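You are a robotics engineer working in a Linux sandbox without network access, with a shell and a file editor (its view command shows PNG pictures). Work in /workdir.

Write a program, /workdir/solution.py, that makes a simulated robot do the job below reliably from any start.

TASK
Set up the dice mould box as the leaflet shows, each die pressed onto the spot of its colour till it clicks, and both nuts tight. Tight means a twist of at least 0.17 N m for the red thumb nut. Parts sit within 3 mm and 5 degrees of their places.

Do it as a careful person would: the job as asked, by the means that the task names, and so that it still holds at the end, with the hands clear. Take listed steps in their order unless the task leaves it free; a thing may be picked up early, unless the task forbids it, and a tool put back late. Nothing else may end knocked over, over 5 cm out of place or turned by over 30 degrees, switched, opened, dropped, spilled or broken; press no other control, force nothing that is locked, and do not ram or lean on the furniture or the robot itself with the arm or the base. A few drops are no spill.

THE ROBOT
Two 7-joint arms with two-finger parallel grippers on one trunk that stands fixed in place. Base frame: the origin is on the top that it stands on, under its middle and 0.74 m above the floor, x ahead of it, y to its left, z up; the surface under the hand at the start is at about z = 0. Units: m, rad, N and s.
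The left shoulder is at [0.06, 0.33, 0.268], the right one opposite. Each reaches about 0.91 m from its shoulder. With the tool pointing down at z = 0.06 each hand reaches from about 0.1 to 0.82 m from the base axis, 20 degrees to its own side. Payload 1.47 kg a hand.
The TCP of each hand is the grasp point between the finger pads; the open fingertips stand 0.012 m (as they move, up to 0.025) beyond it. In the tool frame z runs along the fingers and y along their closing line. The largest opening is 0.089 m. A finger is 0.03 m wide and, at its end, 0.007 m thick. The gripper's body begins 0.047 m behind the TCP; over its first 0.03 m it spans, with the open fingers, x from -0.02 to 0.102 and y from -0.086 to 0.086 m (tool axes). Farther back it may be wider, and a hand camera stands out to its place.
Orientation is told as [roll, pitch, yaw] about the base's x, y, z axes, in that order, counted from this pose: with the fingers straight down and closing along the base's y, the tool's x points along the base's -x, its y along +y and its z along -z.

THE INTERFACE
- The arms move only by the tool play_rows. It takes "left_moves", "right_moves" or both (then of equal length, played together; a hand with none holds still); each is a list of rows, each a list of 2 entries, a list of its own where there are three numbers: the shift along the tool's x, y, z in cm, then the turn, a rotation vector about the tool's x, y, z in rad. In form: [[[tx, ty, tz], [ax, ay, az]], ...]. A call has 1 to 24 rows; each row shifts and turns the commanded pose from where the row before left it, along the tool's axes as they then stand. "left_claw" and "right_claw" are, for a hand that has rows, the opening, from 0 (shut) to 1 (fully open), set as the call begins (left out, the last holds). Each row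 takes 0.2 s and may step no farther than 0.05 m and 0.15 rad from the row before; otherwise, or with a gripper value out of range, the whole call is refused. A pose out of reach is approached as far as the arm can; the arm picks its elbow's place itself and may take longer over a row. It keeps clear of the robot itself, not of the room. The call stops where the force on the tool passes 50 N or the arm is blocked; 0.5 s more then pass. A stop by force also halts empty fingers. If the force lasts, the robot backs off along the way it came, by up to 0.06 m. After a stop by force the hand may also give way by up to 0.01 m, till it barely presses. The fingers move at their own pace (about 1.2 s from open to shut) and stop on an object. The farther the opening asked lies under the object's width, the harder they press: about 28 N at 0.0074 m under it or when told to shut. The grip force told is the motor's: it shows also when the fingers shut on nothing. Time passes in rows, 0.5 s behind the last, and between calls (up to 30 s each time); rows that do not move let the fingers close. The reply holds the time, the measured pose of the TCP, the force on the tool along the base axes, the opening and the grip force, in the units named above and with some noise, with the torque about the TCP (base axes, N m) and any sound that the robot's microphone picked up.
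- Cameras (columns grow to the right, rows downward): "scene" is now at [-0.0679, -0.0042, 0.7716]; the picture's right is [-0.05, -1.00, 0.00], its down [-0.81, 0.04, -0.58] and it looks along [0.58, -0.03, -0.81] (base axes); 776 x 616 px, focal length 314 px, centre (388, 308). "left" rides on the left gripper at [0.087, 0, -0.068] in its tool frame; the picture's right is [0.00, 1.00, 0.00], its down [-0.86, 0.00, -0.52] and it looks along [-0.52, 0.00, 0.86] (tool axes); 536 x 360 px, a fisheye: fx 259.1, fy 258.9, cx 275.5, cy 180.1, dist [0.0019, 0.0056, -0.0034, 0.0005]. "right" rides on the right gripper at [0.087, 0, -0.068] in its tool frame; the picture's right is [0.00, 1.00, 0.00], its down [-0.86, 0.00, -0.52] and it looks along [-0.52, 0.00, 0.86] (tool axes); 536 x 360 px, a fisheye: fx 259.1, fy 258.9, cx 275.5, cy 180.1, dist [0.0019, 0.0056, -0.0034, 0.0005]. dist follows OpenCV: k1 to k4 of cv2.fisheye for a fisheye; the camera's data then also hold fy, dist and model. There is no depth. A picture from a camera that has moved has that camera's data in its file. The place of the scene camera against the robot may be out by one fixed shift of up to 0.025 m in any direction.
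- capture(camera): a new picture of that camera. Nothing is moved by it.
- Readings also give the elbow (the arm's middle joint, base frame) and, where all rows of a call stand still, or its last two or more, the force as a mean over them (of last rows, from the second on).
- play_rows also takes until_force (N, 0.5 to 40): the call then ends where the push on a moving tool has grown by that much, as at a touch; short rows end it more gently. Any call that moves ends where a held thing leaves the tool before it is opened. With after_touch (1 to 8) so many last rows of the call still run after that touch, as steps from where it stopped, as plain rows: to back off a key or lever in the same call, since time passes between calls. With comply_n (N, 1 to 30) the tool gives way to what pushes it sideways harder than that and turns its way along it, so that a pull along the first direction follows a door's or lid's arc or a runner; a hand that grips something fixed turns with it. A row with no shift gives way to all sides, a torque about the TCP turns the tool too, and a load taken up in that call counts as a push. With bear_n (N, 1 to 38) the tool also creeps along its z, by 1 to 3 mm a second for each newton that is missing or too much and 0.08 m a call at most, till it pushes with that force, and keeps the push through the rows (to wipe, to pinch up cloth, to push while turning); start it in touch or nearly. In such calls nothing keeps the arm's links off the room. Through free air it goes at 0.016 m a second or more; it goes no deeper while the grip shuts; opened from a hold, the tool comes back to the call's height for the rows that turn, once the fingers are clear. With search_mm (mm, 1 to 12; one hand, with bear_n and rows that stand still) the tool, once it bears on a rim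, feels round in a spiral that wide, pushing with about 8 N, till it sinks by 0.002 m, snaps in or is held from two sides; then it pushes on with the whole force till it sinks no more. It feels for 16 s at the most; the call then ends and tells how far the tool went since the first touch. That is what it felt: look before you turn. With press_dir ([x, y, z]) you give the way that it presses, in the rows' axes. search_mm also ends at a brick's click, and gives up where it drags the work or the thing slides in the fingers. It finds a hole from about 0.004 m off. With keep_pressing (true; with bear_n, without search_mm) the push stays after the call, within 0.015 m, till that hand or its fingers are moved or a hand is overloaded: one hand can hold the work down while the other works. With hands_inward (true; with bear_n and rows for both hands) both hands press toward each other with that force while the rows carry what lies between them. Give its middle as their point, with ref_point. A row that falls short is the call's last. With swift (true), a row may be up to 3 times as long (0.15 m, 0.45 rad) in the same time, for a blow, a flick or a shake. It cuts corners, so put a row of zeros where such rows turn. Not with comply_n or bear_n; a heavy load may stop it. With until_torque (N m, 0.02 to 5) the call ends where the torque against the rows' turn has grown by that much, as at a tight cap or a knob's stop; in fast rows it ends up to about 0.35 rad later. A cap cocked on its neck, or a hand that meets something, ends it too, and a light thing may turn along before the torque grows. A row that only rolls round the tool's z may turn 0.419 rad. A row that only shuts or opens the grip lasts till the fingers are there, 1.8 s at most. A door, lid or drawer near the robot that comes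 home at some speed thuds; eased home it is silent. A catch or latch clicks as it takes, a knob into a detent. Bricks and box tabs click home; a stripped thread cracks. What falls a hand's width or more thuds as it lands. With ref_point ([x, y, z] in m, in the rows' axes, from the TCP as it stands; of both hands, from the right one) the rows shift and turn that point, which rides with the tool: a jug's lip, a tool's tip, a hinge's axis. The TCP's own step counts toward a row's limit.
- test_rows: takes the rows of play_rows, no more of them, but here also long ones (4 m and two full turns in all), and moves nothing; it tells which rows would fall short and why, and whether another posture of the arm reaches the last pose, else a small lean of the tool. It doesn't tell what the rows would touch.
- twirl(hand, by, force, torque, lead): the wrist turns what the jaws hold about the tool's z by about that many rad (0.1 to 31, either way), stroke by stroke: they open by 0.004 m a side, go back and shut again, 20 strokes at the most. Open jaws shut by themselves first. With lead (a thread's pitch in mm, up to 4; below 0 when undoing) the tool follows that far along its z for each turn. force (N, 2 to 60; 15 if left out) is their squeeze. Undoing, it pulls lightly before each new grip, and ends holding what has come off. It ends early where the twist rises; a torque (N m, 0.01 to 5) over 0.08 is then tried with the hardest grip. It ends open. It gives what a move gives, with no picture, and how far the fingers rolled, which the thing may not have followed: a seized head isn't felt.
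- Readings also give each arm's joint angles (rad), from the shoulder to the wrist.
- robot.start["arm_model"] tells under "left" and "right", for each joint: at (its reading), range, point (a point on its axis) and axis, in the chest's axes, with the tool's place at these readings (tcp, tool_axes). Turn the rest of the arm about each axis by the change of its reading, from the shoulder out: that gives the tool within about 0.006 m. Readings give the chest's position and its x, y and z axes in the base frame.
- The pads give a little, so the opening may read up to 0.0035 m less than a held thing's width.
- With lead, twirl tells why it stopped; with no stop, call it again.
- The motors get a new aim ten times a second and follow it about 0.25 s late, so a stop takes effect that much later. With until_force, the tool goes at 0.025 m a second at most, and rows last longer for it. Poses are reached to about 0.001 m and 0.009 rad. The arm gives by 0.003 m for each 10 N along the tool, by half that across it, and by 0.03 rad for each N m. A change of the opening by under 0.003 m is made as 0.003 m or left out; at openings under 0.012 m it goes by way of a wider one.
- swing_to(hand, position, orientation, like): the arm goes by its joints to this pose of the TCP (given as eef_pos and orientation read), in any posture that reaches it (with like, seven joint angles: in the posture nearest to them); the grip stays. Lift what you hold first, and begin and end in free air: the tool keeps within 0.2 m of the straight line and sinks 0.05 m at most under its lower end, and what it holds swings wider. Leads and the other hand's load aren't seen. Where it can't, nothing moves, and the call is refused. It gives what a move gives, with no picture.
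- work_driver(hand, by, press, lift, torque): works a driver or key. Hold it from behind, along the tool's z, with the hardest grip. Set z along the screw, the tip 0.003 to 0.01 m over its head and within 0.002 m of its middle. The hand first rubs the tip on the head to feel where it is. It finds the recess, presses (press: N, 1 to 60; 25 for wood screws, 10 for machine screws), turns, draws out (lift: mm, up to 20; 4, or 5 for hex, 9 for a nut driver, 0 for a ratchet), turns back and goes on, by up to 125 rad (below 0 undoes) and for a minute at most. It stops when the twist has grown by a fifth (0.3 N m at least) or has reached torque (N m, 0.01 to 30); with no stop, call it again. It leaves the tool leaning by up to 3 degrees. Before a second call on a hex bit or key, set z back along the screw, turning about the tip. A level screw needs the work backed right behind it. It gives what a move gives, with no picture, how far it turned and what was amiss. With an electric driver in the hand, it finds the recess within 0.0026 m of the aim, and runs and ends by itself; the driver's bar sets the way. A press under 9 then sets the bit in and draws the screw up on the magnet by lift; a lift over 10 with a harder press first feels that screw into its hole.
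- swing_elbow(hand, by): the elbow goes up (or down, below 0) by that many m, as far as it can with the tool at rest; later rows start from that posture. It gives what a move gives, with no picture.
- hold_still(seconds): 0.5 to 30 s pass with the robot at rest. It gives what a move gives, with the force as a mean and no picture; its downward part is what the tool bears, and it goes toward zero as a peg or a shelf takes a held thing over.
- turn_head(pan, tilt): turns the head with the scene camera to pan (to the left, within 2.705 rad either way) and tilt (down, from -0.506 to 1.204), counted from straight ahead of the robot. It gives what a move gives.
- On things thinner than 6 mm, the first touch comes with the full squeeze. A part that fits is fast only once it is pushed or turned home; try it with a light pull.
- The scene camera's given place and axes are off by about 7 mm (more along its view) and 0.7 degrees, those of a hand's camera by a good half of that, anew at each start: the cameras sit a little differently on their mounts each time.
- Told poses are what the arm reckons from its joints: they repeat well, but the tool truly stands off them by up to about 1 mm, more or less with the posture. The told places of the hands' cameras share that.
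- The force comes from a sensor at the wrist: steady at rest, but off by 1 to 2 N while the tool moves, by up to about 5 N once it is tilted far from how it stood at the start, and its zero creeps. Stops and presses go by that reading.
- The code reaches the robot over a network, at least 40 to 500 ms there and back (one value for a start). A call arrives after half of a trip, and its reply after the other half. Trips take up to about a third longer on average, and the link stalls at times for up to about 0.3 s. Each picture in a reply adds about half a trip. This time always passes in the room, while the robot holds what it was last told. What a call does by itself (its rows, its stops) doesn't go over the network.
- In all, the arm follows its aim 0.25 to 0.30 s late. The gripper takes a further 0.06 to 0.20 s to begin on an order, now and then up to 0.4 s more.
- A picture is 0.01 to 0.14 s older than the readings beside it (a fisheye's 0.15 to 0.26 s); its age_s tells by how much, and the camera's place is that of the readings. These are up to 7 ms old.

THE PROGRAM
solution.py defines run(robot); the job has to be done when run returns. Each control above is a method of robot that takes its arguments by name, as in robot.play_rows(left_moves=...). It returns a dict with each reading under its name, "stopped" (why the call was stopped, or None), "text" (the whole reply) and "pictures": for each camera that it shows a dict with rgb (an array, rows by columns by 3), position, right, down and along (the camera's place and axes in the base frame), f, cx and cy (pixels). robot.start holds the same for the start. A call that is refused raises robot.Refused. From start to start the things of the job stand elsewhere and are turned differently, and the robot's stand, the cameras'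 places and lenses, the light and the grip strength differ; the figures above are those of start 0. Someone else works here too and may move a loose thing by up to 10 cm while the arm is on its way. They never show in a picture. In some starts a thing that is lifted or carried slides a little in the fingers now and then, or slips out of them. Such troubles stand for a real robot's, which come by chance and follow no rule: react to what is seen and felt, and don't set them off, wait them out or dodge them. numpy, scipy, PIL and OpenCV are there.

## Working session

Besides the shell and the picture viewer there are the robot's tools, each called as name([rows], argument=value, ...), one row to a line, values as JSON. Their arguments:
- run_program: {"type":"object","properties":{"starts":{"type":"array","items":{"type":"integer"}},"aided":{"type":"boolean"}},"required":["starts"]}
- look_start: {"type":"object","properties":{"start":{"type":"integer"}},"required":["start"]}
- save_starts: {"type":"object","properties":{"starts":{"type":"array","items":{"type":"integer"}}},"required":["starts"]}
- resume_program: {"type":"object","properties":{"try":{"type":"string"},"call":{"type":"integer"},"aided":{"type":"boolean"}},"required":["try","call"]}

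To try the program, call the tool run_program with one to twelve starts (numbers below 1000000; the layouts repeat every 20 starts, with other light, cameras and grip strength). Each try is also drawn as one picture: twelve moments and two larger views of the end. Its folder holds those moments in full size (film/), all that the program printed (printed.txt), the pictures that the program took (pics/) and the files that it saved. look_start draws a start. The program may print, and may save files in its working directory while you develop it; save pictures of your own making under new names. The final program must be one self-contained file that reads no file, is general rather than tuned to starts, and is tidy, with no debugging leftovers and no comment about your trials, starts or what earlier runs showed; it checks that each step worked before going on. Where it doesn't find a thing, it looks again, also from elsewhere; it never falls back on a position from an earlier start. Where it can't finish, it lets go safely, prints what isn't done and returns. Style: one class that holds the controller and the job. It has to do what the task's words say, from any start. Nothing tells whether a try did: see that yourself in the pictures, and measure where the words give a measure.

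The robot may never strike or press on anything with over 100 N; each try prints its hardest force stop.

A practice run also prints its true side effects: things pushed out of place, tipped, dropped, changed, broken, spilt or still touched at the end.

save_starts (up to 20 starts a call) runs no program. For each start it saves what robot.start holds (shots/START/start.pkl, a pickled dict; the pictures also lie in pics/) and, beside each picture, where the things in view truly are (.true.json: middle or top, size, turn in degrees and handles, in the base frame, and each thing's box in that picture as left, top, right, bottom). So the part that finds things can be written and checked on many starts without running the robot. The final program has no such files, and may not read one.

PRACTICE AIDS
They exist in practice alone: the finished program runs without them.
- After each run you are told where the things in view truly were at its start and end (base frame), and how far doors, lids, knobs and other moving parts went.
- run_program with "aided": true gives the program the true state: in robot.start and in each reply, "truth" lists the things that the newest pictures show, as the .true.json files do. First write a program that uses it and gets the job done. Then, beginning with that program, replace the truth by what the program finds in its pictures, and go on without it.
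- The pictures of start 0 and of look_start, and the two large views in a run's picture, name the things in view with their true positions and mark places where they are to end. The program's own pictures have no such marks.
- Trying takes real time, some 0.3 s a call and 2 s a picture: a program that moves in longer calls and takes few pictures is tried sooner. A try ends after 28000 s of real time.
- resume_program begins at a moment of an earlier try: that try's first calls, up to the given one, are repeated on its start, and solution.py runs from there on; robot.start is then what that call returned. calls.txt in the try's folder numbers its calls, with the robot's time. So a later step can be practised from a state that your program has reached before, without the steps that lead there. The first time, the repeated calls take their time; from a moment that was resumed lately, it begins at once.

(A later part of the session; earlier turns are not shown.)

```bash
cd /workdir/dev; cat see.py
```

```text
    # ------------------------------------------------------------------ looking

    def look(self, hand):
        """A picture from a hand, balanced in colour, with the hand itself blanked out."""
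        arm = self.arms[hand]
        self.call("hold_still", seconds=0.5)
        data = self.robot.capture(camera=hand)["pictures"][hand]
        rgb = data["rgb"].astype(np.float32) / 255
        if arm.gain is None:
            hue, sat, val = np.moveaxis(cv2.cvtColor(rgb, cv2.COLOR_RGB2HSV), -1, 0)
            wood = rgb[(hue > 20) & (hue < 65) & (sat > 0.17) & (sat < 0.6) & (val > 0.3)]
            tint = np.median(wood / wood[:, 1:2], 0) if len(wood) > 3000 else WOOD
            arm.gain = np.clip(WOOD / tint, 0.9, 1.1).astype(np.float32)
        rgb *= arm.gain
        rows, columns = np.indices(rgb.shape[:2])
        clear = (np.hypot(columns - data["cx"], rows - data["cy"]) < 1.02 * data["f"]) & (rows < data["cy"] + 0.43 * data["f"])
        cam = self.mounted(Bag(
            hand=hand, rgb=rgb, hsv=cv2.cvtColor(rgb, cv2.COLOR_RGB2HSV), masks={}, dist=np.array(data["dist"]),
            told=pose(data["position"], np.array([data["right"], data["down"], data["along"]]).T),
            lens=np.array([data["f"], data["fy"]]), centre=np.array([data["cx"], data["cy"]]),
            tool=self.tool(hand), opening=self.width(hand), frame=np.pad(clear[4:-4, 4:-4], 4).astype(np.float32)))
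        return self.without_fingers(cam)

    def mounted(self, cam, eye=None):
        """The picture with its camera's mount corrected by a shift, a turn and a zoom."""
        eye = self.arms[cam.hand].eye if eye is None else eye
        return Bag(**{**vars(cam), "pose": cam.told @ pose(eye[:3], turn(eye[3:6])), "focal": cam.lens * (1 + eye[6]), "levels": {}})

    def without_fingers(self, cam):
        corners = np.vstack([box(*finger) for finger in gripper_boxes(cam.opening)[:4]])
        cam.clear = cam.frame
        margin = 1 if self.arms[cam.hand].eye.any() else 22
        return hiding(cam, [(Bag(cloud=corners, patches=np.arange(32).reshape(4, 8)), cam.tool)], margin)

    def look_from(self, hand, view, opening=0.0):
        self.travel(hand, view, opening)
        return self.look(hand)

    def find_leaflet(self, cams):
        """The leaflet is a leaning white sheet with teal pictures, with bare table before it."""
        sheet = grid((15, 60, 130, 200, 270), np.linspace(-195, 195, 9), (0,))[:, :2] @ SHEET * MM
        pictures = grid((30, 45, 60), np.linspace(-170, 170, 18), (0,))[:, :2] @ SHEET * MM
        before = grid((12,), np.linspace(-190, 190, 12), (0,)) * MM
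        beside = grid((15, 60), (-228, 228), (0,))[:, :2] @ SHEET * MM
        probes = [("white", 0.5, sheet), ("table", -1, sheet), ("teal", 1.5, pictures), ("table", 1, before), ("table", 0.4, beside)]
        found = find_pattern(lambda colour, z: evidence(cams, colour, z), probes, np.radians(np.arange(0, 360, 3)))[0]
        self.leaflet = found.pose if found.score > 1.2 else None

    def find_base(self, cams):
        """The base is told by its pattern of coloured spots on a white plate."""
        top = BASE_TOP * MM
        probes = [(colour, 1 / 7, [[x * MM, y * MM, top]] + ring(6 * MM, 0, 3)) for colour, (x, y) in SPOTS.items()]
        probes.append(("white", 0.3, grid((-110, 110), (-55, -25, 25, 55), (BASE_TOP,)) * MM))
        found = find_pattern(lambda colour, z: evidence(cams, colour, z), probes, np.radians(np.arange(0, 360, 4)))[0]
        self.base = found.pose if found.score > 0.6 else self.base

    def find_rack(self, cams):
        """The rack is a white slab with teal walls in it."""
        cams = [hiding(cam, [(PLATE, self.base)] + [(LEAFLET, self.leaflet)] * (self.leaflet is not None)) for cam in cams]
        probes = [("white", 1, grid(np.linspace(-127, 127, 7), (-38, 0, 38), (14,)) * MM),
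                  ("white", -0.4, grid(np.linspace(-120, 120, 7), (-54, 54), (14,)) * MM),
                  ("white", -0.2, grid((-143, 143), (-30, 0, 30), (14,)) * MM),
                  ("glass", 1, grid(np.linspace(-100, 100, 11), (-28, 28), (36,)) * MM)]
        found = find_pattern(lambda colour, z: evidence(cams, colour, z), probes, np.radians(np.arange(0, 180, 2)))[0]
        self.rack = found.pose if found.score > 0.6 else None

    def views_of(self, hand, point, wanted):
        """Reachable, clear camera poses at a point, for each wanted (yaw, height, offset, tilt)."""
        toward = (point - self.arms[hand].points[0]) * [1, 1, 0]
        points = self.obstacles()
        for yaw, height, offset, tilt in wanted:
            view = tool_down(point + UP * height, heading(toward) + np.pi + yaw) @ pose([*offset, 0], turn([*tilt, 0]))
            for short, higher in sorted(itertools.product(np.arange(0, 0.13, 0.02), np.arange(0, 0.1, 0.03)), key=sum):
                at = pose(UP * higher - unit(toward) * short) @ view
                if self.posture(hand, at) is not None and self.clearance(at, 0.03, points) > 0.02:
                    yield at
                    break

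    def calibrate(self, hand, far):
        """Finds the camera's true mount, and the base, from near views of the spots and some far ones."""
        wanted = [(0, 0.2, (0, 0), (0, 0)), (-0.8, 0.15, (-0.03, 0.03), (0.25, 0)), (-1.7, 0.13, (-0.02, -0.02), (0, 0)),
                  (0, 0.12, (-0.03, 0), (0, 0.25)), (0.8, 0.15, (-0.03, -0.03), (-0.25, 0)), (1.7, 0.13, (-0.02, 0.02), (0, 0))]
        near = [self.look_from(hand, view, 0.06) for view in self.views_of(hand, self.base[:3, 3], wanted)]
        spots, cams, views = list(SPOT_SHAPES.values()), [], []
        for cam in near + [cam for cam in far if cam.hand == hand]:
            shift = np.median([slide(cam, spot, self.base, 30)[1] for spot in spots], 0)
            found = fit([cam], spots, pose(shift) @ self.base, (8, 8, 8, 0.02, 0.02, 0.08), reaches=(9, 6, 4, 3, 2))
            if found.score > 0.5 and found.seen > 0.4:
                cams.append(cam)
                views.append(Bag(**{key: np.vstack([getattr(p, key) for p in found.pairs]) for key in ("place", "normal", "edge")}))
        if len(cams) < 4:
            raise RuntimeError("the spots of the base cannot be seen well")

        def base(x):
            return self.base @ flat_pose(x[7], x[8], x[9], x[10])

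        def residual(x):
            sways = [pose(s[:3]) @ turned_about(cam.tool[:3, 3], turn(s[3:])) for cam, s in zip(cams, x[11:].reshape(-1, 6))]
            return np.concatenate([misfit(self.mounted(cam, x[:7]), s @ base(x), v) for cam, v, s in zip(cams, views, sways)])

        spread = np.r_[[0.01] * 3, [0.02] * 3, 0.005, 0.03, 0.03, 0.1, 0.4 * MM, ([0.4 * MM] * 3 + [0.002] * 3) * len(cams)]
        x = np.zeros(len(spread))
        for scale in (20, 5, 1.5, 0.8):
            x = settle(residual, x, spread, scale)
        self.arms[hand].eye = x[:7]
        self.base = base(x * (np.arange(len(x)) != 10))
        return near

    def probes_of(self, rest):
        """Points in and round a resting part, to look for it in the maps."""
        skin = carry(rest.pose, rest.look.points)
        levels = np.arange(0.006, 0.07, 0.006)
        levels = levels[(levels > skin[:, 2].min()) & (levels < skin[:, 2].max())]
        levels = levels if len(levels) else [skin[:, 2].mean()]
        points = grid(*[np.arange(-n, n + 1) * 2 * MM for n in (abs(skin[:, :2]).max(0) / 2 / MM).astype(int) + 7], levels)
        local = np.c_[carry(inv(rest.pose), points) / MM, np.ones(len(points))]
        depth = np.min([(local @ faces.T).max(1) for faces in rest.look.faces], 0)
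        inside, outside = points[depth < max(depth.min() + 0.1, -1.5)], points[(depth > 6) & (depth < 11)]
        choose = np.random.default_rng(0).permutation
        ends = outside[abs(outside[:, 1]) <= abs(inside[:, 1]).max()]
        return [(rest.look.colour, weight, choose(some)[:40]) for weight, some in ((1, inside), (-0.6, outside), (-0.4, ends))]

    def fit_resting(self, cams, kind, rests, near, yaws, reach, count):
        """The best fit of a part that rests near a place; so many ways of lying are tried with either end ahead."""
        tries = []
        for rest, yaw in itertools.product(rests, yaws):
            spot = near @ flat_pose(0, 0, yaw)
            slid = [slide(cam, rest.look, spot @ rest.pose, reach) for cam in cams]
            tries.append(Bag(score=sum(score for score, _ in slid), rest=rest, yaw=yaw,
                             spot=pose(np.median([shift for _, shift in slid], 0)) @ spot))
        tries.sort(key=lambda t: -t.score)
        fits = []
        for sign in (1, -1):
            for t in [t for t in tries if sign * np.cos(t.yaw - tries[0].yaw) > 0][:count]:
                axes = pose(carry(t.spot @ t.rest.pose, PARTS[kind].middle), t.spot[:3, :3])
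                found = fit(cams, [t.rest.look], t.spot @ t.rest.pose, t.rest.spread, axes, (5, 3, 2, 2))
                fits.append(Bag(kind=kind, pose=found.pose, score=found.score, rests=rests))
        return max(fits, key=lambda f: f.score)

    @staticmethod
    def closest(cams, points, count=3):
        """The pictures that show some points best."""
        def worth(cam):
            return sample(cam.clear, project(cam, points)).mean() ** 2 / norm(points.mean(0) - cam.pose[:3, 3])
        return sorted(cams, key=worth, reverse=True)[:count]

    def needed(self, kind):
        return sum(seat.kind == kind and seat.filled is None for seat in self.seats)

    def take_stock(self, cams):
        """Finds the loose parts in some pictures; tells whether all that are still needed were seen well."""
        fixed = [(LEAFLET, self.leaflet)] * (self.leaflet is not None)
        fixed += self.seated() + [(shape, self.base) for shape in SPOT_SHAPES.values()]
        views, self.loose = [hiding(cam, fixed, 3) for cam in cams], []
        for kind, part in PARTS.items():
            if not self.needed(kind):
                continue
            maps, found = {}, []

            def level(colour, z):
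                return maps[z] if z in maps else maps.setdefault(z, evidence(views, colour, z))

            for rests in part.rests:
                for peak in find_pattern(level, self.probes_of(rests[0]), rests[0].yaws, self.needed(kind) + 2):
                    if peak.score > 0.15:
                        near = self.closest(views, carry(peak.pose @ rests[0].pose, rests[0].look.points))
                        thing = self.fit_resting(near, kind, rests, peak.pose, (0, np.pi)[:1 + (len(rests) > 1)], 2, 3)
                        found.append(Bag(**vars(thing), peak=peak.score))
            mine = []
            for thing in sorted(found, key=lambda t: -t.score - 0.5 * t.peak):
                cloud = carry(thing.pose, part.shape.cloud)
                bounds = np.c_[part.shape.points.min(0), part.shape.points.max(0)].reshape(1, 6)
                wanted = len(mine) < self.needed(kind) + (thing.score > 0.4 and "wall" not in kind)
                if wanted and all(box_gap(bounds, carry(inv(t.pose), cloud)) > 0 for t in mine):
                    mine.append(thing)
            self.loose += mine
            views = [hiding(cam, [(part.shape, t.pose) for t in mine if t.score > 0.3], 1) for cam in views]
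        bare = np.min([evidence([hiding(cam, fixed[:1]) for cam in cams], "table", z) for z in (0.0, 0.012)], 0) > 0.7
        self.free_table = cv2.distanceTransform(np.pad(bare[1:-1, 1:-1], 1).astype(np.uint8), cv2.DIST_L2, 5) * CELL
        return all(sum(t.kind == kind and t.score > 0.3 for t in self.loose) == self.needed(kind) for kind in PARTS)

    def tour(self, stations):
        """Pictures of the table from both hands."""
        cams = []
        for hand in HANDS:
            self.park(OTHER[hand])
            for view in (self.station(hand, *station) for station in stations):
                if self.posture(hand, view) is not None:
                    cams.append(self.look_from(hand, view))
            self.park(hand)
        return cams

    def refit_base(self, cams, spread=2.0):
        """Corrects the base's pose by what shows of it; tells whether it was seen where it was thought to be."""
        frame = next(seat for seat in self.seats if seat.kind == "frame")
        covers = self.seated(frame) + [(PARTS[arm.load.kind].shape, self.tool(hand) @ arm.load.hold)
                                       for hand, arm in self.arms.items() if arm.load]
        if frame.filled is None:
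            marks, at = [PLATE, *SPOT_SHAPES.values()], np.eye(4)
        else:
            marks, at, covers = [PARTS["frame"].shape], frame.filled, [c for c in covers if c[0].colour == "red"]
        found = fit([hiding(cam, covers) for cam in cams], marks, self.base @ at, (spread, spread, 0, 0, 0, spread / 100),
                    reaches=(9, 6, 3, 2))
        if found.score > 0.3:
            self.base = found.pose @ inv(at)
        return found.score > 0.3

    def survey(self, kind, cams=None):
        """Finds the base and the loose parts afresh, and looks from elsewhere if no part of a kind shows."""
        cams = cams or self.tour(STATIONS)
        for stations in (MORE_STATIONS, None):
            if not self.refit_base(self.closest(cams, carry(self.base, PLATE.points)), 4):
                self.find_base(cams)
                self.refit_base(self.closest(cams, carry(self.base, PLATE.points)), 6)
            self.find_rack(cams)
            self.take_stock(cams)
            if stations is None or self.things(kind) or not self.needed(kind):
                break
            cams = cams + self.tour(stations)

    def things(self, kind):
        return [thing for thing in self.loose if thing.kind == kind and thing.score > 0.2]

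    def alone(self, cam, kind, thing=None):
        """The picture without the things that might be taken for a part of a kind."""
        colour = PARTS[kind].shape.colour
        alike = (colour, "teal", "green", "blue") if colour == "glass" else (colour, "glass") if colour == "teal" else (colour,)
        known = [(PARTS[t.kind].shape, t.pose) for t in self.loose if t is not thing and t.score > 0.2]
        known += self.seated() + [(spot, self.base) for spot in SPOT_SHAPES.values()]
        return hiding(cam, [(shape, at) for shape, at in known if shape.colour in alike])

    def inspect(self, hand, thing):
        """Finds a loose part's pose anew from close by."""
        cam = self.alone(self.look(hand), thing.kind, thing)
        near = pose(carry(thing.pose, PARTS[thing.kind].middle) * [1, 1, 0])
        vars(thing).update(vars(self.fit_resting([cam], thing.kind, thing.rests, near, thing.rests[0].yaws, 12, 4 + len(thing.rests))))
        if thing.score < 0.35:
            raise RuntimeError(f"the {thing.kind} part is not where it was")

    def refit_load(self, hand, cams):
        """Finds how a part sits in the fingers, where it may have slid."""
        load, tool = self.arms[hand].load, self.tool(hand)
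        if self.width(hand) < 0.6 * load.width:
            self.arms[hand].load = None
            raise RuntimeError(f"the {load.kind} part has slipped out")
        across, tilt = (0.7, 0.04) if load.kind in SPOTS else (0.2, 0.005)
        cams, axes = [self.alone(cam, load.kind) for cam in cams], tool @ pose(UP * 0.017)
        snug, slid = (fit(cams, [PARTS[load.kind].shape], tool @ load.hold, spread, axes, reaches) for spread, reaches in (
            ((1.5, across, 0.1 if len(cams) == 1 else 1.5, tilt, 0.05, tilt), (6, 3, 2)),
            ((4, across, 6, tilt, 0.3, tilt), (14, 9, 5, 3, 2))))
        found = slid if slid.score > snug.score + 0.15 or (abs(snug.x[0]) > 3 * MM and slid.score > snug.score - 0.05) else snug
        if found.score > 0.25:
            load.hold = inv(tool) @ found.pose
        return found
```

```bash
cd /workdir/dev; cat job.py
```

```text
    # ------------------------------------------------------------------ choosing

    @staticmethod
    def grasps(thing):
        """Ways to take a part: a grip that is ready for its seat if it stands upright, and pinches from above."""
        part = PARTS[thing.kind]
        at = max((thing.pose @ flip for flip in part.flips), key=lambda at: at[2, 2])
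        upright, pinches, ways = bool(at[2, 2] > 0.8), part.pinches, []
        if upright:
            ways = [Bag(kind=thing.kind, tool=at @ grip, hold=inv(grip), width=part.width, ready=True, upright=True, cost=0)
                    for grip in part.grips]
            pinches = [(carry(grip, UP * (finger_tip(part.width) - 8 * MM)), grip[:3, 1], part.width, 4) for grip in part.grips]
        floor, rot = carry(at, part.shape.points)[:, 2].min(), at[:3, :3]
        for (point, across, width, cost), sign, lean in itertools.product(pinches, (1, -1)[:2 - upright], (0.3, -0.3, 0)[:3 - upright]):
            line = sign * (rot @ across if across is not None else unit(np.cross(rot[:, 2], UP + 0.01 * rot[:, 0])))
            if abs(line[2]) < 0.6:
                along = turn(line * lean) @ unit(line * line[2] - UP)
                tool = pose(carry(at, point), np.c_[np.cross(line, along), line, along])
                tips = carry(tool, grid((-15 * MM, 15 * MM), (-width / 2 - 0.012, width / 2 + 0.012), (0,)))
                depth = min(8 * MM, (tips[:, 2].min() - floor - MM) / -along[2])
                tool = backed(tool, finger_tip(width) - depth)
                behind = carry(inv(tool) @ at, part.middle)[0] < -2 * MM
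                if depth > min(0.15 * width, carry(at, point)[2] - floor - 1.5 * MM):
                    ways.append(Bag(kind=thing.kind, tool=tool, hold=inv(tool) @ at, width=width, ready=False,
                                    upright=upright, cost=cost + 2 * abs(lean) + 0.8 * behind))
        return ways

    @staticmethod
    def rough_grasps(thing):
        """Ways to take a small part anyhow, only to bring it to a better place."""
        part, ways = PARTS[thing.kind], []
        cloud, middle = carry(thing.pose, part.shape.cloud), carry(thing.pose, part.middle)
        floor = cloud[:, 2].min()
        for yaw, lean in itertools.product(np.arange(16) * np.pi / 8, (0, 0.35, -0.35, 0.65, -0.65)):
            tool = pose(middle, turn(UP * yaw) @ turn(LEFT * lean) @ DOWN) @ pose(-AHEAD * 14 * MM * lean)
            local = carry(inv(tool), cloud)
            sides = local[abs(local[:, 0]) < 15 * MM, 1]
            width, lowest = np.ptp(sides), tool[2, 3] - 15 * MM * abs(np.sin(lean))
            depth = min(5 * MM, (lowest - floor - MM) / np.cos(lean))
            tool = tool @ pose([0, sides.min() + width / 2, depth - finger_tip(width)])
            if width < 0.05 and depth > 0:
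                ways.append(Bag(kind=thing.kind, tool=tool, hold=inv(tool) @ thing.pose, width=width, ready=False,
                                upright=True, cost=4 + abs(lean) + 100 * width))
        return ways

    def seating(self, hand, seat, hold, points):
        """The easiest of a part's like poses in its seat for a hand that holds it so."""
        part = PARTS[seat.kind]
        costs = [self.strain(hand, self.base @ seat.pose @ spin @ inv(hold), part.width + 6 * MM, points) for spin in part.spins]
        return Bag(cost=min(costs), goal=seat.pose @ part.spins[np.argmin(costs)])

    def choose(self, seat, things, hands):
        """The easiest way for one of some hands to fetch one of some parts for a seat."""
        grips, everything, ways = PARTS[seat.kind].grips, self.obstacles(), []
        reach = {(hand, k): min(self.seating(hand, seat, inv(grip), everything).cost, 6)
                 for hand in HANDS for k, grip in enumerate(grips if seat.kind == "frame" else grips[:1])}
        for grasps in (self.grasps, self.rough_grasps)[:1 + (norm(PARTS[seat.kind].shape.points).max() < 0.06)]:
            for thing in things if min((way.cost for way in ways), default=np.inf) > 13 else ():
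                points = self.obstacles(thing)
                for (k, way), hand, play in itertools.product(enumerate(grasps(thing)), hands, (16, 8)):
                    onward = reach.get((hand, k), reach[hand, 0]) if way.ready else 3 + reach[OTHER[hand], 0]
                    shift, angle = apart(self.tool(hand), way.tool)
                    cost = way.cost + onward + 0.5 * (play < 16) + shift + 0.25 * angle + 2 * max(0.4 - thing.score, 0)
                    cost += self.strain(hand, way.tool, way.width + play * MM, points)
                    cost += sum(0.6 + (apart(tool, way.tool)[1] < 0.2) for tool in self.misses if apart(tool, way.tool)[0] < 0.02)
                    ways.append(Bag(**{**vars(way), "cost": cost}, thing=thing, hand=hand, opening=way.width + play * MM))
        best = min(ways, key=lambda way: way.cost, default=None)
        if best is None or best.cost > 35:
            raise RuntimeError(f"no {seat.kind} part is in reach")
        return best

    def room_at(self, x, y):
        """How far the table is bare round a point."""
        return self.free_table[abs(MAP_X - x).argmin(), abs(MAP_Y - y).argmin()]

    def plan_meeting(self, giver):
        """Where a hand offers its load, and the other's grip on it; None if the hands would clash."""
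        taker, load = OTHER[giver], self.arms[giver].load
        part, points = PARTS[load.kind], self.obstacles()
        clouds = [self.hand_cloud(load.width + extra) for extra in (0, 12 * MM)]
        gaps = np.array([[box_gap(gripper_boxes(part.width + 12 * MM), carry(inv(load.hold @ flip @ grip), np.vstack(clouds)))
                          for grip in part.grips] for flip in part.flips])
        flip, gaps = part.flips[gaps.max(1).argmax()], gaps[gaps.max(1).argmax()]
        grips = [(grip, 1.5 * max(1 - gap / (4 * MM), 0)) for grip, gap in zip(part.grips, gaps) if gap > 0.3 * MM]
        if not grips:
            return None
        facing = (load.hold @ flip @ part.grips[0])[:3, 2]
        across = unit(UP - facing)
        side = unit(np.cross(UP + facing - 0.05 * AHEAD, across))
        here, middle = self.tool(giver)[:3, 3], carry(load.hold, part.middle)
        places = [(norm(here[:2] - (x, y)) + 25 * max(0.07 - self.room_at(x, y), 0), x, y)
                  for x in np.arange(0.24, 0.66, 0.05) for y in np.arange(-0.45, 0.46, 0.05)]
        options = sorted((cost + 9 * z + 0.6 * abs(yaw) + 0.7 * abs(roll), x, y, z, yaw, roll) for cost, x, y in places
                         for z in (0.045, 0.075, 0.11, 0.17) for yaw in (0, 0.4, -0.4, 0.8, -0.8) for roll in (0, 0.4, -0.4, 1.57, -1.57))
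        best, tried = Bag(cost=9), 0
        for cost, x, y, z, yaw, roll in options:
            if cost > best.cost - 0.9 or tried > (200 if best.cost < 9 else 3000):
                break
            rot = (turn(UP * (yaw - SIDE[giver] * np.pi / 2)) @ turn(AHEAD * (np.pi + roll))
                   @ np.array([across, side, np.cross(across, side)]))
            offer = pose((x, y, z) - rot @ middle, rot)
            second = offer @ load.hold @ flip
            if all(norm(tool[:3, 3] - 0.3 * tool[:3, 2] - self.arms[hand].points[0]) < 0.72
                   for hand, tool in ((giver, offer), (taker, second @ grips[0][0]))):
                tried += 1
                cost += self.strain(giver, offer, load.width + 12 * MM, points, 20 * MM, load)
                for grip, squeeze in grips if cost < best.cost else ():
                    total = cost + squeeze + self.strain(taker, second @ grip, part.width + 12 * MM, points, 20 * MM)
                    if total < best.cost:
                        best = Bag(cost=total, offer=offer, flip=flip, grip=grip)
        return best if best.cost < 9 else None

    # ------------------------------------------------------------------ handling

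    def approach(self, hand, tool):
        """Brings the open fingers round a part, and gives up if they meet anything on the way."""
        if self.move(hand, tool, 4 * MM, until_force=5):
            if apart(self.tool(hand), tool)[0] > 7 * MM:
                self.move(hand, backed(self.arms[hand].aim, 0.03))
                raise RuntimeError("the fingers met something")
            self.sink(hand, tool, 3)
            self.move(hand, backed(self.arms[hand].aim, MM))

    def sink(self, hand, target, force, step=1.5 * MM):
        """Goes slowly towards a pose till a touch; tells whether there was one."""
        start = self.arms[hand].aim
        count = int(apart(start, target)[0] / step) + 1
        poses = [pose(point, target[:3, :3]) for point in np.linspace(start[:3, 3], target[:3, 3], count + 1)[1:]]
        return self.play(hand, poses, until_force=force)

    def take(self, hand, way):
        """Shuts the fingers on a part and notes how it sits in them."""
        opening = self.arms[hand].opening
        self.grip(hand, 0)
        if not 0.6 * min(way.width, 0.02 if way.upright else 1) < self.width(hand) < way.width + 3.5 * MM:
            self.let_go(hand, opening)
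            raise RuntimeError(f"the fingers did not get the {way.kind} part")
        off = inv(self.tool(hand)) @ way.tool
        hold = pose(off[:3, 3] * [1, 0, 1], turn(turn_vec(off[:3, :3]) * LEFT)) @ way.hold
        self.arms[hand].load = Bag(kind=way.kind, hold=hold, width=self.width(hand), ready=way.ready,
                                   upright=way.upright, taken=way.tool)

    def let_go(self, hand, opening, back=0.05):
        self.arms[hand].load = None
        self.grip(hand, opening)
        self.move(hand, backed(self.arms[hand].aim, back), 0.02)

    def fetch(self, seat):
        """Picks up a part for a seat; gives the hand that holds it. A grasp that fails is avoided later."""
        way = self.choose(seat, self.things(seat.kind), HANDS)
        hand, thing = way.hand, way.thing
        self.park(OTHER[hand])
        try:
            for _ in range(3):
                view = backed(way.tool, 0.05)
                self.travel(hand, view, way.opening)
                self.inspect(hand, thing)
                way = self.choose(seat, [thing], [hand])
                shift, angle = apart(view, backed(way.tool, 0.05))
                if shift < 10 * MM and angle < 0.4:
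                    break
            self.move(hand, backed(way.tool, 0.04), opening=way.opening)
            self.approach(hand, way.tool)
            self.take(hand, way)
        except RuntimeError:
            self.misses.append(way.tool)
            raise
        self.loose = [other for other in self.loose if other is not thing]
        return hand

    def hand_over(self, giver, meeting):
        """Passes a part to the other hand, which takes it ready for its seat."""
        taker, load = OTHER[giver], self.arms[giver].load
        part = PARTS[load.kind]

        def target():
            return self.tool(giver) @ load.hold @ meeting.flip @ meeting.grip

        self.travel(giver, meeting.offer)
        cams = [self.look(giver)]
        self.refit_load(giver, cams)
        self.travel(taker, backed(target(), 0.06), part.width + 12 * MM)
        self.move(taker, backed(target(), 0.035))
        self.refit_load(giver, cams + [self.look(taker)])
        self.move(taker, backed(target(), 0.025))
        self.trim(taker, backed(target(), 0.025))
        self.approach(taker, self.arms[taker].aim @ pose(UP * 0.025))
        self.take(taker, Bag(kind=load.kind, tool=target(), hold=inv(meeting.grip), width=part.width, ready=True, upright=True))
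        self.let_go(giver, load.width + 12 * MM)
        self.park(giver)

    def set_down(self, hand):
        """Puts a load on the bare table where both hands reach it; an upright wall or a nut on its rim is tipped over."""
        load = self.arms[hand].load
        part, points = PARTS[load.kind], self.obstacles()
        rot = load.hold[:3, :3].T if load.ready else load.taken[:3, :3]
        tipped = "wall" in load.kind if load.upright else load.kind == "nut"
        if tipped:
            rot = DOWN @ turn(AHEAD * 0.6 if load.upright else LEFT * 1.05 * np.sign(load.hold[0, 2]))
        held = carry(pose(rot=rot) @ load.hold, part.shape.points)
        fingers = carry(pose(rot=rot), self.hand_cloud(load.width))
        middle = (held.min(0) + held.max(0)) / 2
        over = pose([-middle[0], -middle[1], -min(held[:, 2].min(), fingers[:, 2].min())], rot)
        room = norm((held - middle)[:, :2]).max() + 0.05
        spots = sorted((30 * max(room - self.room_at(x, y), 0) + norm(self.tool(hand)[:2, 3] - (x, y))
                        + sum(12 * max(norm(arm.points[0, :2] - (x, y)) - 0.6, 0) for arm in self.arms.values()), x, y)
                       for x in np.arange(0.1, 0.75, 0.025) for y in np.arange(-0.5, 0.5, 0.025) if self.room_at(x, y) > room - 0.04)
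        options = [(cost, flat_pose(x, y, yaw)) for cost, x, y in spots[:40] for yaw in np.arange(8) * np.pi / 4]
        costs = [cost + self.strain(hand, spot @ over, load.width + 12 * MM, points, 15 * MM)
                 + 100 * max(0.03 - box_gap(np.c_[held.min(0), held.max(0)].reshape(1, 6) , carry(inv(spot @ pose(over[:3, 3])), points)), 0)
                 for cost, spot in options]
        if min(costs, default=np.inf) == np.inf:
            raise RuntimeError("there is no room to set a part down")
        spot = options[np.argmin(costs)][1]
        self.travel(hand, raised(spot @ over, 0.02))
        self.sink(hand, raised(spot @ over, -3 * MM), 2.5)
        at = self.tool(hand) @ load.hold
        self.let_go(hand, load.width + 12 * MM)
        if tipped:
            return self.survey(load.kind)
        rests = min(part.rests, key=lambda rests: min(abs(rests[0].pose[2, 2] - (at @ flip)[2, 2]) for flip in part.flips))
        self.loose.append(Bag(kind=load.kind, pose=at, score=1, rests=rests))

    def press(self, hand, most):
        """Pushes straight down, step by step, till a click or the most force; the arm's give is allowed for."""
        arm, clicks, zero, start = self.arms[hand], self.clicks, self.force(hand), self.tool(hand)
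        tool, points, axes = self.forward(hand, self.joints(hand))
        jac = np.c_[np.cross(axes, tool[:3, 3] - points), axes]
        give = JOINT_GIVE * jac[:, 2] @ jac + np.r_[TOOL_GIVE * UP, 0, 0, 0]
        for _ in range(10):
            push = self.force(hand) - zero
            if self.clicks > clicks or push[2] > most - 2 or self.tool(hand)[2, 3] < start[2, 3] - 6 * MM:
                break
            step = -min(7, most - push[2]) * give + np.r_[1.5 * TOOL_GIVE * push[:2], 0, 0, 0, 0]
            if self.play(hand, [pose(arm.aim[:3, 3] + step[:3], turn(step[3:]) @ arm.aim[:3, :3])] * 2, expect="blocked"):
                break
        self.move(hand, pose(self.tool(hand)[:3, 3], start[:3, :3]), 6 * MM)

    def feel_top(self, hand, top, opening=0.0):
        """Touches a seated part's top with the fingertips; gives how far it stands above where it should."""
        tool = tool_down(top + UP * finger_tip(opening), heading(self.tool(hand)[:3, 1]) - np.pi / 2)
        self.move(hand, raised(tool, 0.012), opening=opening)
        self.grip(hand, opening)
        touched = self.sink(hand, raised(tool, -5 * MM), 3)
        return self.tool(hand)[2, 3] - tool[2, 3] if touched else -np.inf

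    def lower_in(self, hand, tool, entry):
        """Lowers a part into its seat, feeling for the mouth if it lands on the rim; tells whether it went in."""
        def height():
            return self.tool(hand)[2, 3] - tool[2, 3]

        clicks = self.clicks
        if self.move(hand, raised(tool, entry + 5 * MM), 4 * MM, until_force=5):
            return False
        self.trim(hand, raised(tool, entry + 5 * MM))
        bottom = raised(self.arms[hand].aim, -entry - 5 * MM)
        touched = self.sink(hand, raised(bottom, max(entry - 8 * MM, -3 * MM)), 4)
        for _ in range(3):
            if not touched:
                here = self.arms[hand].aim
                self.sink(hand, raised(here, bottom[2, 3] - 3 * MM - here[2, 3]), 5, 2.5 * MM)
            before = height()
            if before < 3.3 * MM or self.clicks > clicks:
                return True
            held = self.play(hand, [self.arms[hand].aim] * 2, expect="", bear_n=8, search_mm=3)
            self.arms[hand].aim, touched = self.tool(hand), False
            if before - height() < MM:
                return held and before < 4.5 * MM
        return height() < 3.3 * MM or self.clicks > clicks

    def put_in(self, hand, seat):
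        """Sets the load into its seat, and makes sure that it is home."""
        part, load, clicks = PARTS[seat.kind], self.arms[hand].load, self.clicks
        goal = self.seating(hand, seat, load.hold, self.obstacles()).goal
        hover = 0.045 if seat.kind in SPOTS else part.entry + 0.018
        self.travel(hand, raised(self.base @ goal @ inv(load.hold), hover))
        for _ in range(3):
            cam = self.look(hand)
            if not self.refit_base([cam]):
                raise RuntimeError("the base is not where it was")
            self.refit_load(hand, [cam])
            if self.lower_in(hand, self.base @ goal @ inv(load.hold), part.entry):
                break
            self.move(hand, raised(self.base @ goal @ inv(load.hold), hover), 0.015)
        else:
            raise RuntimeError(f"the {seat.kind} part does not go into its seat")
        if seat.kind in SPOTS and self.clicks == clicks:
            self.press(hand, 20)
        top = np.r_[(self.tool(hand) @ load.hold)[:2, 3], goal[2, 3] + part.shape.points[:, 2].max()]
        self.let_go(hand, max(load.width + 6 * MM, 12 * MM), 0.035)
        if seat.kind == "frame":
            self.lift(hand, 0.05)
            found = fit([self.look(hand)], [part.shape], self.base @ goal, (2, 2, 2, 0.03, 0.03, 0.03))
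            home = found.score > 0.3 and norm(found.x[:3]) < 3 * MM and norm(found.x[3:]) < 0.04
        elif seat.kind in SPOTS:
            for force in (36, 42, 46):
                home = self.clicks > clicks or abs(self.feel_top(hand, top)) < 3.3 * MM
                if self.clicks > clicks or not home:
                    break
                self.press(hand, force)
            seat.doubtful = self.clicks == clicks
        else:
            home = abs(self.feel_top(hand, top, 12 * MM * (seat.kind == "nut"))) < 2.5 * MM
        self.lift(hand, 0.03)
        if not home:
            raise RuntimeError(f"the {seat.kind} part is not home")
        seat.filled = goal

    def fill(self, seat):
        """Takes a part to a seat, or as near as a place on the table from where it can go on."""
        hand = self.fetch(seat)
        for passes in range(3):
            load = self.arms[hand].load
            if load.ready and self.seating(hand, seat, load.hold, self.obstacles()).cost < 12:
                return self.put_in(hand, seat)
            meeting = passes < 2 and (not load.upright or "wall" in seat.kind) and self.plan_meeting(hand)
            if not meeting:
                return self.set_down(hand)
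            self.hand_over(hand, meeting)
            hand = OTHER[hand]

    def turn_nut(self, seat, turns):
        """Turns a nut down by at most so many turns; gives the turns made and whether it came tight."""
        part, points = PARTS["nut"], self.obstacles(seat)
        hand, grip = min(itertools.product(HANDS, part.grips),
                         key=lambda way: self.strain(way[0], self.base @ seat.filled @ way[1], 0.04, points))
        self.park(OTHER[hand])
        self.travel(hand, raised(self.base @ seat.filled @ grip, 0.045), 0.04)
        found = fit([self.look(hand)], [part.shape], self.base @ seat.filled, (2, 2, 0.3, 0, 0, 0))
        if found.score < 0.25:
            seat.filled = None
            raise RuntimeError("a nut is not on its rod")
        self.move(hand, raised(found.pose @ grip, 0.015))
        self.trim(hand, raised(found.pose @ grip, 0.015))
        self.approach(hand, raised(self.arms[hand].aim, -0.015))
        made, stop = 0, ""
        while turns - made > 0.05 and not stop:
            stop = self.call("twirl", hand=hand, by=min(turns - made, 3) * 2 * np.pi, force=15, torque=NUT_TORQUE, lead=THREAD_PITCH)
            made += max(self.now["fingers rolled"] / 2 / np.pi, 0 if stop else 0.1)
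        self.arms[hand].aim = self.tool(hand)
        seat.filled = raised(seat.filled, -made * THREAD_PITCH * MM)
        self.let_go(hand, 0.04, 0.03)
        return made, "torque asked" in stop

    def tighten(self):
        """Runs one nut nearly down, so that the other cannot lever the frame up, then tightens them in turn."""
        first, second = self.steps[-1]
        if first.filled[2, 3] > first.pose[2, 3] - MM:
            self.turn_nut(first, THREAD_LENGTH / THREAD_PITCH - 1)
        firm = 0
        for seat in (second, first) * 3:
            made, tight = self.turn_nut(seat, 9)
            if not tight:
                raise RuntimeError("a nut does not come tight")
            firm = firm + 1 if made < 0.25 else 1
            if firm > 1 and seat is second or firm > 2:
                break
        self.tight = True

    # ------------------------------------------------------------------ the job

    def get_ready(self):
        """Finds the base and the leaflet, and calibrates both cameras."""
        for hand in HANDS:
            self.lift(hand, 0.37 - self.tool(hand)[2, 3], opening=0.0)
        for hand in HANDS:
            self.swing(hand, self.station(hand, 0.32, 40, 0.34))
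        cams = []
        for stations in (STATIONS, MORE_STATIONS):
            cams += self.tour(stations)
            self.find_leaflet(cams)
            self.find_base(cams)
            if self.base is not None and self.leaflet is not None:
                break
        if self.base is None:
            raise RuntimeError("the base cannot be found")
        for hand in HANDS:
            cams += self.calibrate(hand, cams)
            self.park(hand)
        cams = [self.without_fingers(self.mounted(cam)) for cam in cams]
        self.find_leaflet(cams)
        self.survey(self.seats[0].kind, cams)

    def free_hands(self):
        """Sets down what the hands hold and parks them."""
        for hand, arm in self.arms.items():
            if arm.load and self.width(hand) < 0.6 * arm.load.width:
                arm.load = None
        for hand in sorted(HANDS, key=lambda hand: self.arms[hand].load is not None):
            arm = self.arms[hand]
            arm.aim = self.tool(hand)
            if arm.aim[2, 3] < 0.2:
                self.move(hand, backed(arm.aim, 0.04), 0.015)
            if arm.load:
                self.set_down(hand)
            self.park(hand)

    def work(self):
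        """Does the leaflet's steps in their order; after a setback it looks at everything afresh."""
        setbacks, troubled = 0, False
        while not self.tight and setbacks < MOST_SETBACKS:
            seat = next((seat for seat in self.seats if seat.filled is None), None)
            try:
                if self.free_table is None:
                    self.get_ready()
                elif troubled:
                    self.free_hands()
                    self.survey(seat.kind if seat else "nut")
                troubled = False
                self.fill(seat) if seat else self.tighten()
            except RuntimeError as setback:
                print("Setback:", setback)
                setbacks, troubled = setbacks + 1, True
        self.free_hands()
        missing = [f"the {seat.kind} part" for seat in self.seats if seat.filled is None]
        missing += [f"the click of the {seat.kind} die" for seat in self.seats if seat.doubtful]
        missing += ["tightening the nuts"] * (not self.tight)
        print(f"Not done: {', '.join(missing)}." if missing else "Done.")


def run(robot):
    MouldBoxJob(robot).work()
```

```bash
cd /workdir; cat dev/dbg.py; cat tmp/ld.py; cat tmp/lg.sh tmp/ev.sh tmp/mk2.sh tmp/ed.py; ls; ls tmp | head -100; ls tries* runs* 2>/dev/null | tail -30
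```

```text
import pickle, sys, time, traceback
np.set_printoptions(precision=1, suppress=True, linewidth=200)
LOG = open("log.txt", "w")
SAVE = True
MOST_SETBACKS = 5
def log(*a): print(*a, file=LOG, flush=True)
def xyz(T): return (T[:3, 3] * 1e3)
Plain = MouldBoxJob
class MouldBoxJob(Plain):
    depth = 0; ncall = 0; npic = 0
    def t(s): return "%4d %6.1f" % (s.ncall, s.now["time_s"]) + "  " * s.depth
    def call(s, control, **k):
        stop = Plain.call(s, control, **k); s.ncall += 1
        if control == "hold_still" and "heard" not in s.now: return stop
        h = k.get("hand") or ("left" if "left_moves" in k else "right")
        o = {a: v for a, v in k.items() if not a.endswith(("_moves", "position", "orientation", "like", "hand"))}
        log(s.t(), ".", control[:5], h[0], len(k.get(h + "_moves", ())), " ".join("%s=%.2g" % (a[-5:], v) for a, v in o.items()), xyz(s.tool(h)), "F", s.force(h), "w%.1f" % (s.width(h) * 1e3),
            stop[:110], s.now.get("heard", ""), s.now.get("fingers rolled", ""))
        return stop
    def look(s, hand):
        raw = {}
        robot = s.robot
        def capture(camera):
            raw.update(robot.capture(camera=camera)); return raw
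        s.robot = Bag(capture=capture)
        s.robot.hold_still = robot.hold_still; s.robot.Refused = robot.Refused
        try: cam = Plain.look(s, hand)
        finally: s.robot = robot
        s.ncall += 1; s.npic += 1; cam.n = s.npic
        if SAVE:
            d = dict(raw["pictures"][hand]); d["rgb"] = cv2.imencode(".webp", d["rgb"], [cv2.IMWRITE_WEBP_QUALITY, 101])[1]
            now = {k: v for k, v in s.now.items() if k not in ("pictures", "text")}
            def plain(t): return Bag(**{k: v for k, v in vars(t).items() if k != "rests"}, ri=next((i for i, r in enumerate(PARTS[t.kind].rests) if r is t.rests), None))
            state = dict(arms=s.arms, steps=s.steps, base=s.base, leaflet=s.leaflet, rack=s.rack, loose=[plain(t) for t in s.loose])
            with open("views%d.pkl" % (s.npic // 60), "ab") as f: pickle.dump((s.npic, hand, d, now, state, raw.get("truth")), f)
        s.truth = raw.get("truth")
        log(s.t(), "pic", s.npic, hand)
        return cam
    def true_in(s, kind, near):
        T = [np.array(t["centre"]) for t in getattr(s, "truth", None) or () if all(w in t["name"] for w in kind.split()) and "centre" in t]
        return (min(T, key=lambda p: norm(p - near)) - near) * 1e3 if T else ""
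    def take_stock(s, cams):
        r = Plain.take_stock(s, cams)
        log(s.t(), "stock", " | ".join("%s %s %.2f z%.1f" % (t.kind, (carry(t.pose, PARTS[t.kind].middle) * 1e3).round().astype(int), t.score, t.pose[2, 2]) for t in s.loose)); return r
    def inspect(s, hand, thing):
        p = carry(thing.pose, PARTS[thing.kind].middle)
        try: Plain.inspect(s, hand, thing)
        finally:
            q = carry(thing.pose, PARTS[thing.kind].middle); log(s.t(), "inspect", thing.kind, "%.2f" % thing.score, (q - p) * 1e3, "truth", s.true_in(thing.kind, q))
    def refit_load(s, hand, cams):
        f = Plain.refit_load(s, hand, cams); l = s.arms[hand].load
        log(s.t(), "load", l.kind, len(cams), "%.2f seen %.2f" % (f.score, f.seen), f.x * 1e3, "truth", s.true_in(l.kind, carry(s.tool(hand) @ l.hold, PARTS[l.kind].middle))); return f
    def refit_base(s, cams, spread=2.0):
        b = s.base; r = Plain.refit_base(s, cams, spread)
        log(s.t(), "base", r, "%.2f" % LAST[0].score, xyz(s.base) - xyz(b), "%.1f" % (wrap(heading(s.base[:3, 0]) - heading(b[:3, 0])) * 1e3)); return r
    def calibrate(s, hand, far):
        r = Plain.calibrate(s, hand, far); log(s.t(), "eye", hand, len(r), s.arms[hand].eye * 1e3, xyz(s.base), np.degrees(heading(s.base[:3, 0]))); return r
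    def choose(s, *a):
        w = Plain.choose(s, *a); log(s.t(), "choose", w.kind, w.hand, w.ready, "%.1f" % w.cost, xyz(w.tool), "open %.0f" % (w.opening * 1e3)); return w
    def plan_meeting(s, giver):
        t = time.process_time(); m = Plain.plan_meeting(s, giver); log(s.t(), "meeting", m and ("%.1f" % m.cost, xyz(m.offer), m.offer[:3, 2]), "cpu %.1f" % (time.process_time() - t)); return m
def traced(name):
    def method(s, *a, **k):
        log(s.t(), name, *[x if isinstance(x, (str, int, float)) else getattr(x, "kind", "") for x in a]); s.depth += 1
        try:
            r = getattr(Plain, name)(s, *a, **k)
            if r is not None: log(s.t(), name, "->", r)
            return r
        except RuntimeError as e:
            log(s.t(), "!!", name, e); raise
        finally: s.depth -= 1
    setattr(MouldBoxJob, name, method)
for name in "fill put_in hand_over set_down survey lower_in press feel_top turn_nut free_hands get_ready".split(): traced(name)
LAST = [None]; plain_fit = fit
def fit(*a, **k):
    LAST[0] = plain_fit(*a, **k); return LAST[0]
def run(robot):
    job = MouldBoxJob(robot)
    try: job.work()
    except Exception:
        log(traceback.format_exc()); print(traceback.format_exc()[-600:])
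    print("t=%.0f calls=%d pics=%d cpu=%.0f" % (job.now["time_s"], job.ncall, job.npic, time.process_time()))
import pickle,json,time,sys,glob,copy
exec("".join(open('/workdir/dev/'+f).read() for f in ("geo.py","vis.py","parts.py","ctl.py","see.py","job.py")))
np.set_printoptions(precision=1,suppress=True,linewidth=190)
class Run:
    def __init__(s,name):
        s.name=name; s.V={}
        for f in sorted(glob.glob(f'/workdir/runs/{name}/views*.pkl')):
            with open(f,'rb') as fh:
                while True:
                    try: v=pickle.load(fh)
                    except EOFError: break
                    s.V[v[0]]=v
        st=int(name.split('start')[1].split('_')[0])%20
        s.robot=Bag(start=pickle.load(open(f'/workdir/shots/{st}/start.pkl','rb')))
        s.job=MouldBoxJob(s.robot)
    def restore(s,n):
        _,h,d,now,state,truth=s.V[n]; j=s.job; state=copy.deepcopy(state)
        j.now=now; j.arms=state['arms']; j.steps=state['steps']; j.seats=[x for st in j.steps for x in st]
        j.base,j.leaflet,j.rack=state['base'],state['leaflet'],state['rack']
        j.loose=state['loose']
        for t in j.loose: t.rests=PARTS[t.kind].rests[t.ri] if t.ri is not None and t.ri<len(PARTS[t.kind].rests) else PARTS[t.kind].rests[0]
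        s.truth=truth; return j
    def arm(s,n):
        _,h,d,now,state,truth=s.V[n]; j=s.job; j.now=now
        d=dict(d); d['rgb']=cv2.imdecode(d['rgb'],1)
        j.robot=Bag(hold_still=lambda seconds:now,capture=lambda camera:{**now,'pictures':{h:d}}); return h
    def cam(s,n):
        c=s.job.look(s.arm(n)); c.n=n; return c
    def true(s,n,name):
        return [t for t in s.V[n][5] or () if all(w in t['name'] for w in name.split())]
    def pics(s,word):
        """picture numbers that precede log lines with a word"""
        out=[];last=0
        for l in open(f'/workdir/runs/{s.name}/log.txt'):
            w=l.split()
            if len(w)>3 and w[2]=='pic': last=int(w[3])
            elif len(w)>2 and w[2]==word: out.append((last,l.strip()))
        return out
def over(cam,things,k=1,crop=None):
    im=(cv2.resize(cam.rgb**.8*(.6+.4*cam.clear[...,None]),None,fx=k,fy=k,interpolation=cv2.INTER_CUBIC).clip(0,1)*255).astype('uint8')
    for sh,T in things:
        P=carry(T,sh.points);a,b,t=outline(cam,P,sh)
        for p in ((project(cam,P[a]+t*(P[b]-P[a]))+.5)*k-.5)[::2 if k==1 else 1]:
            i,j=int(round(p[1])),int(round(p[0]))
            if 0<=i<im.shape[0] and 0<=j<im.shape[1]: im[i,j]=(255,0,255)
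    if crop is not None:
        c=project(cam,crop[0]);r=crop[1];x,y=int(np.clip(c[0],r,536-r)),int(np.clip(c[1],r,360-r))
        im=im[(y-r)*k:(y+r)*k,(x-r)*k:(x+r)*k]
    return np.ascontiguousarray(im)
def label(im,t):
    cv2.putText(im,t,(3,12),0,0.42,(0,0,0),3);cv2.putText(im,t,(3,12),0,0.42,(255,255,255),1);return im
def sheet(L,cols,f='/workdir/tmp/a.png'):
    h=max(i.shape[0] for i in L);w=max(i.shape[1] for i in L)
    L=[np.pad(i,((0,h-i.shape[0]),(0,w-i.shape[1]),(0,0))) for i in L];L+=[L[0]*0]*(-len(L)%cols)
    cv2.imwrite(f,np.vstack([np.hstack(L[i:i+cols]) for i in range(0,len(L),cols)])[...,::-1])
def xyy(T): return None if T is None else np.r_[T[:2,3]*1e3,np.degrees(heading(T[:3,0]))]
# usage: lg.sh run from to   (call numbers)
grep -v 'pic ' /workdir/runs/$1/log.txt | awk -v a=$2 -v b=$3 '$1>=a && $1<=b' | sed 's/play_ //; s/(.* hand): the force on the tool changed.* row.s line[^ ]*/TOUCH/; s/the force on the tool changed by as much as was asked; the commanded pose now.\{0,12\}/TOUCH/; s/stopped in//; s/it sank and bears again, or is held from two sides/SANK/; s/  */ /g' | cut -c1-${4:-150}
# usage: ev.sh run [pattern]
grep -v ' \. \|pic \|stock' /workdir/runs/$1/log.txt | grep "${2:-.}" | sed 's/  */ /g' | cut -c1-130
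# usage: mk2.sh drop starts...
d=$1; shift; export OMP_NUM_THREADS=1 OPENBLAS_NUM_THREADS=1
echo "$@" | tr ' ' '\n' | xargs -P2 -I{} sh -c "timeout 560 python /workdir/tmp/mock.py {} $d > /workdir/tmp/mo{}.txt 2>&1"
for s in "$@"; do uniq -c /workdir/tmp/mo$s.txt | tail -n 9 | cut -c1-160; done
def sub(f,a,b):
    f='/workdir/dev/'+f+'.py';s=open(f).read(); assert s.count(a)==1,(f,s.count(a),a); open(f,'w').write(s.replace(a,b))
def cut(f,a,b,new):
    f='/workdir/dev/'+f+'.py';s=open(f).read(); assert s.count(a)==1,(f,s.count(a),a); i=s.index(a);j=len(s) if b is None else s.index(b,i+1); open(f,'w').write(s[:i]+new+s[j:])
__pycache__
dev
old
pics
runs
shots
solution.py
start0
tmp
a.png
b.png
ba.py
ba0.pkl
c1.py
col.py
e1.py
ed.py
ev.sh
f2.py
fitdice.py
ld.py
leaf.py
lg.sh
m.py
m0.png
m10.png
mk2.sh
mo0.txt
mo11.txt
mo18.txt
mo19.txt
mo3.txt
mo7.txt
mock.py
mock0
mock11
mock18
mock19
mock3
mock7
mont.py
o1.txt
o2.txt
off.py
sol_015.py
stat.py
sw.py
sw2.py
t1.py
t2.py
t3.py
t4.py
t5.py
t6.py
t7.py
t8.py
t9.py
u1.py
u2.py
u3.py
u4.py
u5.py
u6.py
u7.py
u8.py
v.py
world0.pkl
world11.pkl
world18.pkl
world19.pkl
world3.pkl
world7.pkl
x1.py
x2.py
009_start0
010_start0
011_start0
012_start0
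013_start11
013_start18
013_start2
013_start3
014_start0
014_start11
014_start14
014_start16
014_start18
014_start19
014_start2
014_start3
014_start5
014_start7
015_start0
015_start11
015_start18
015_start5
016_start5
017_start18
018_start0
018_start11
018_start14
018_start18
018_start3
018_start5
```

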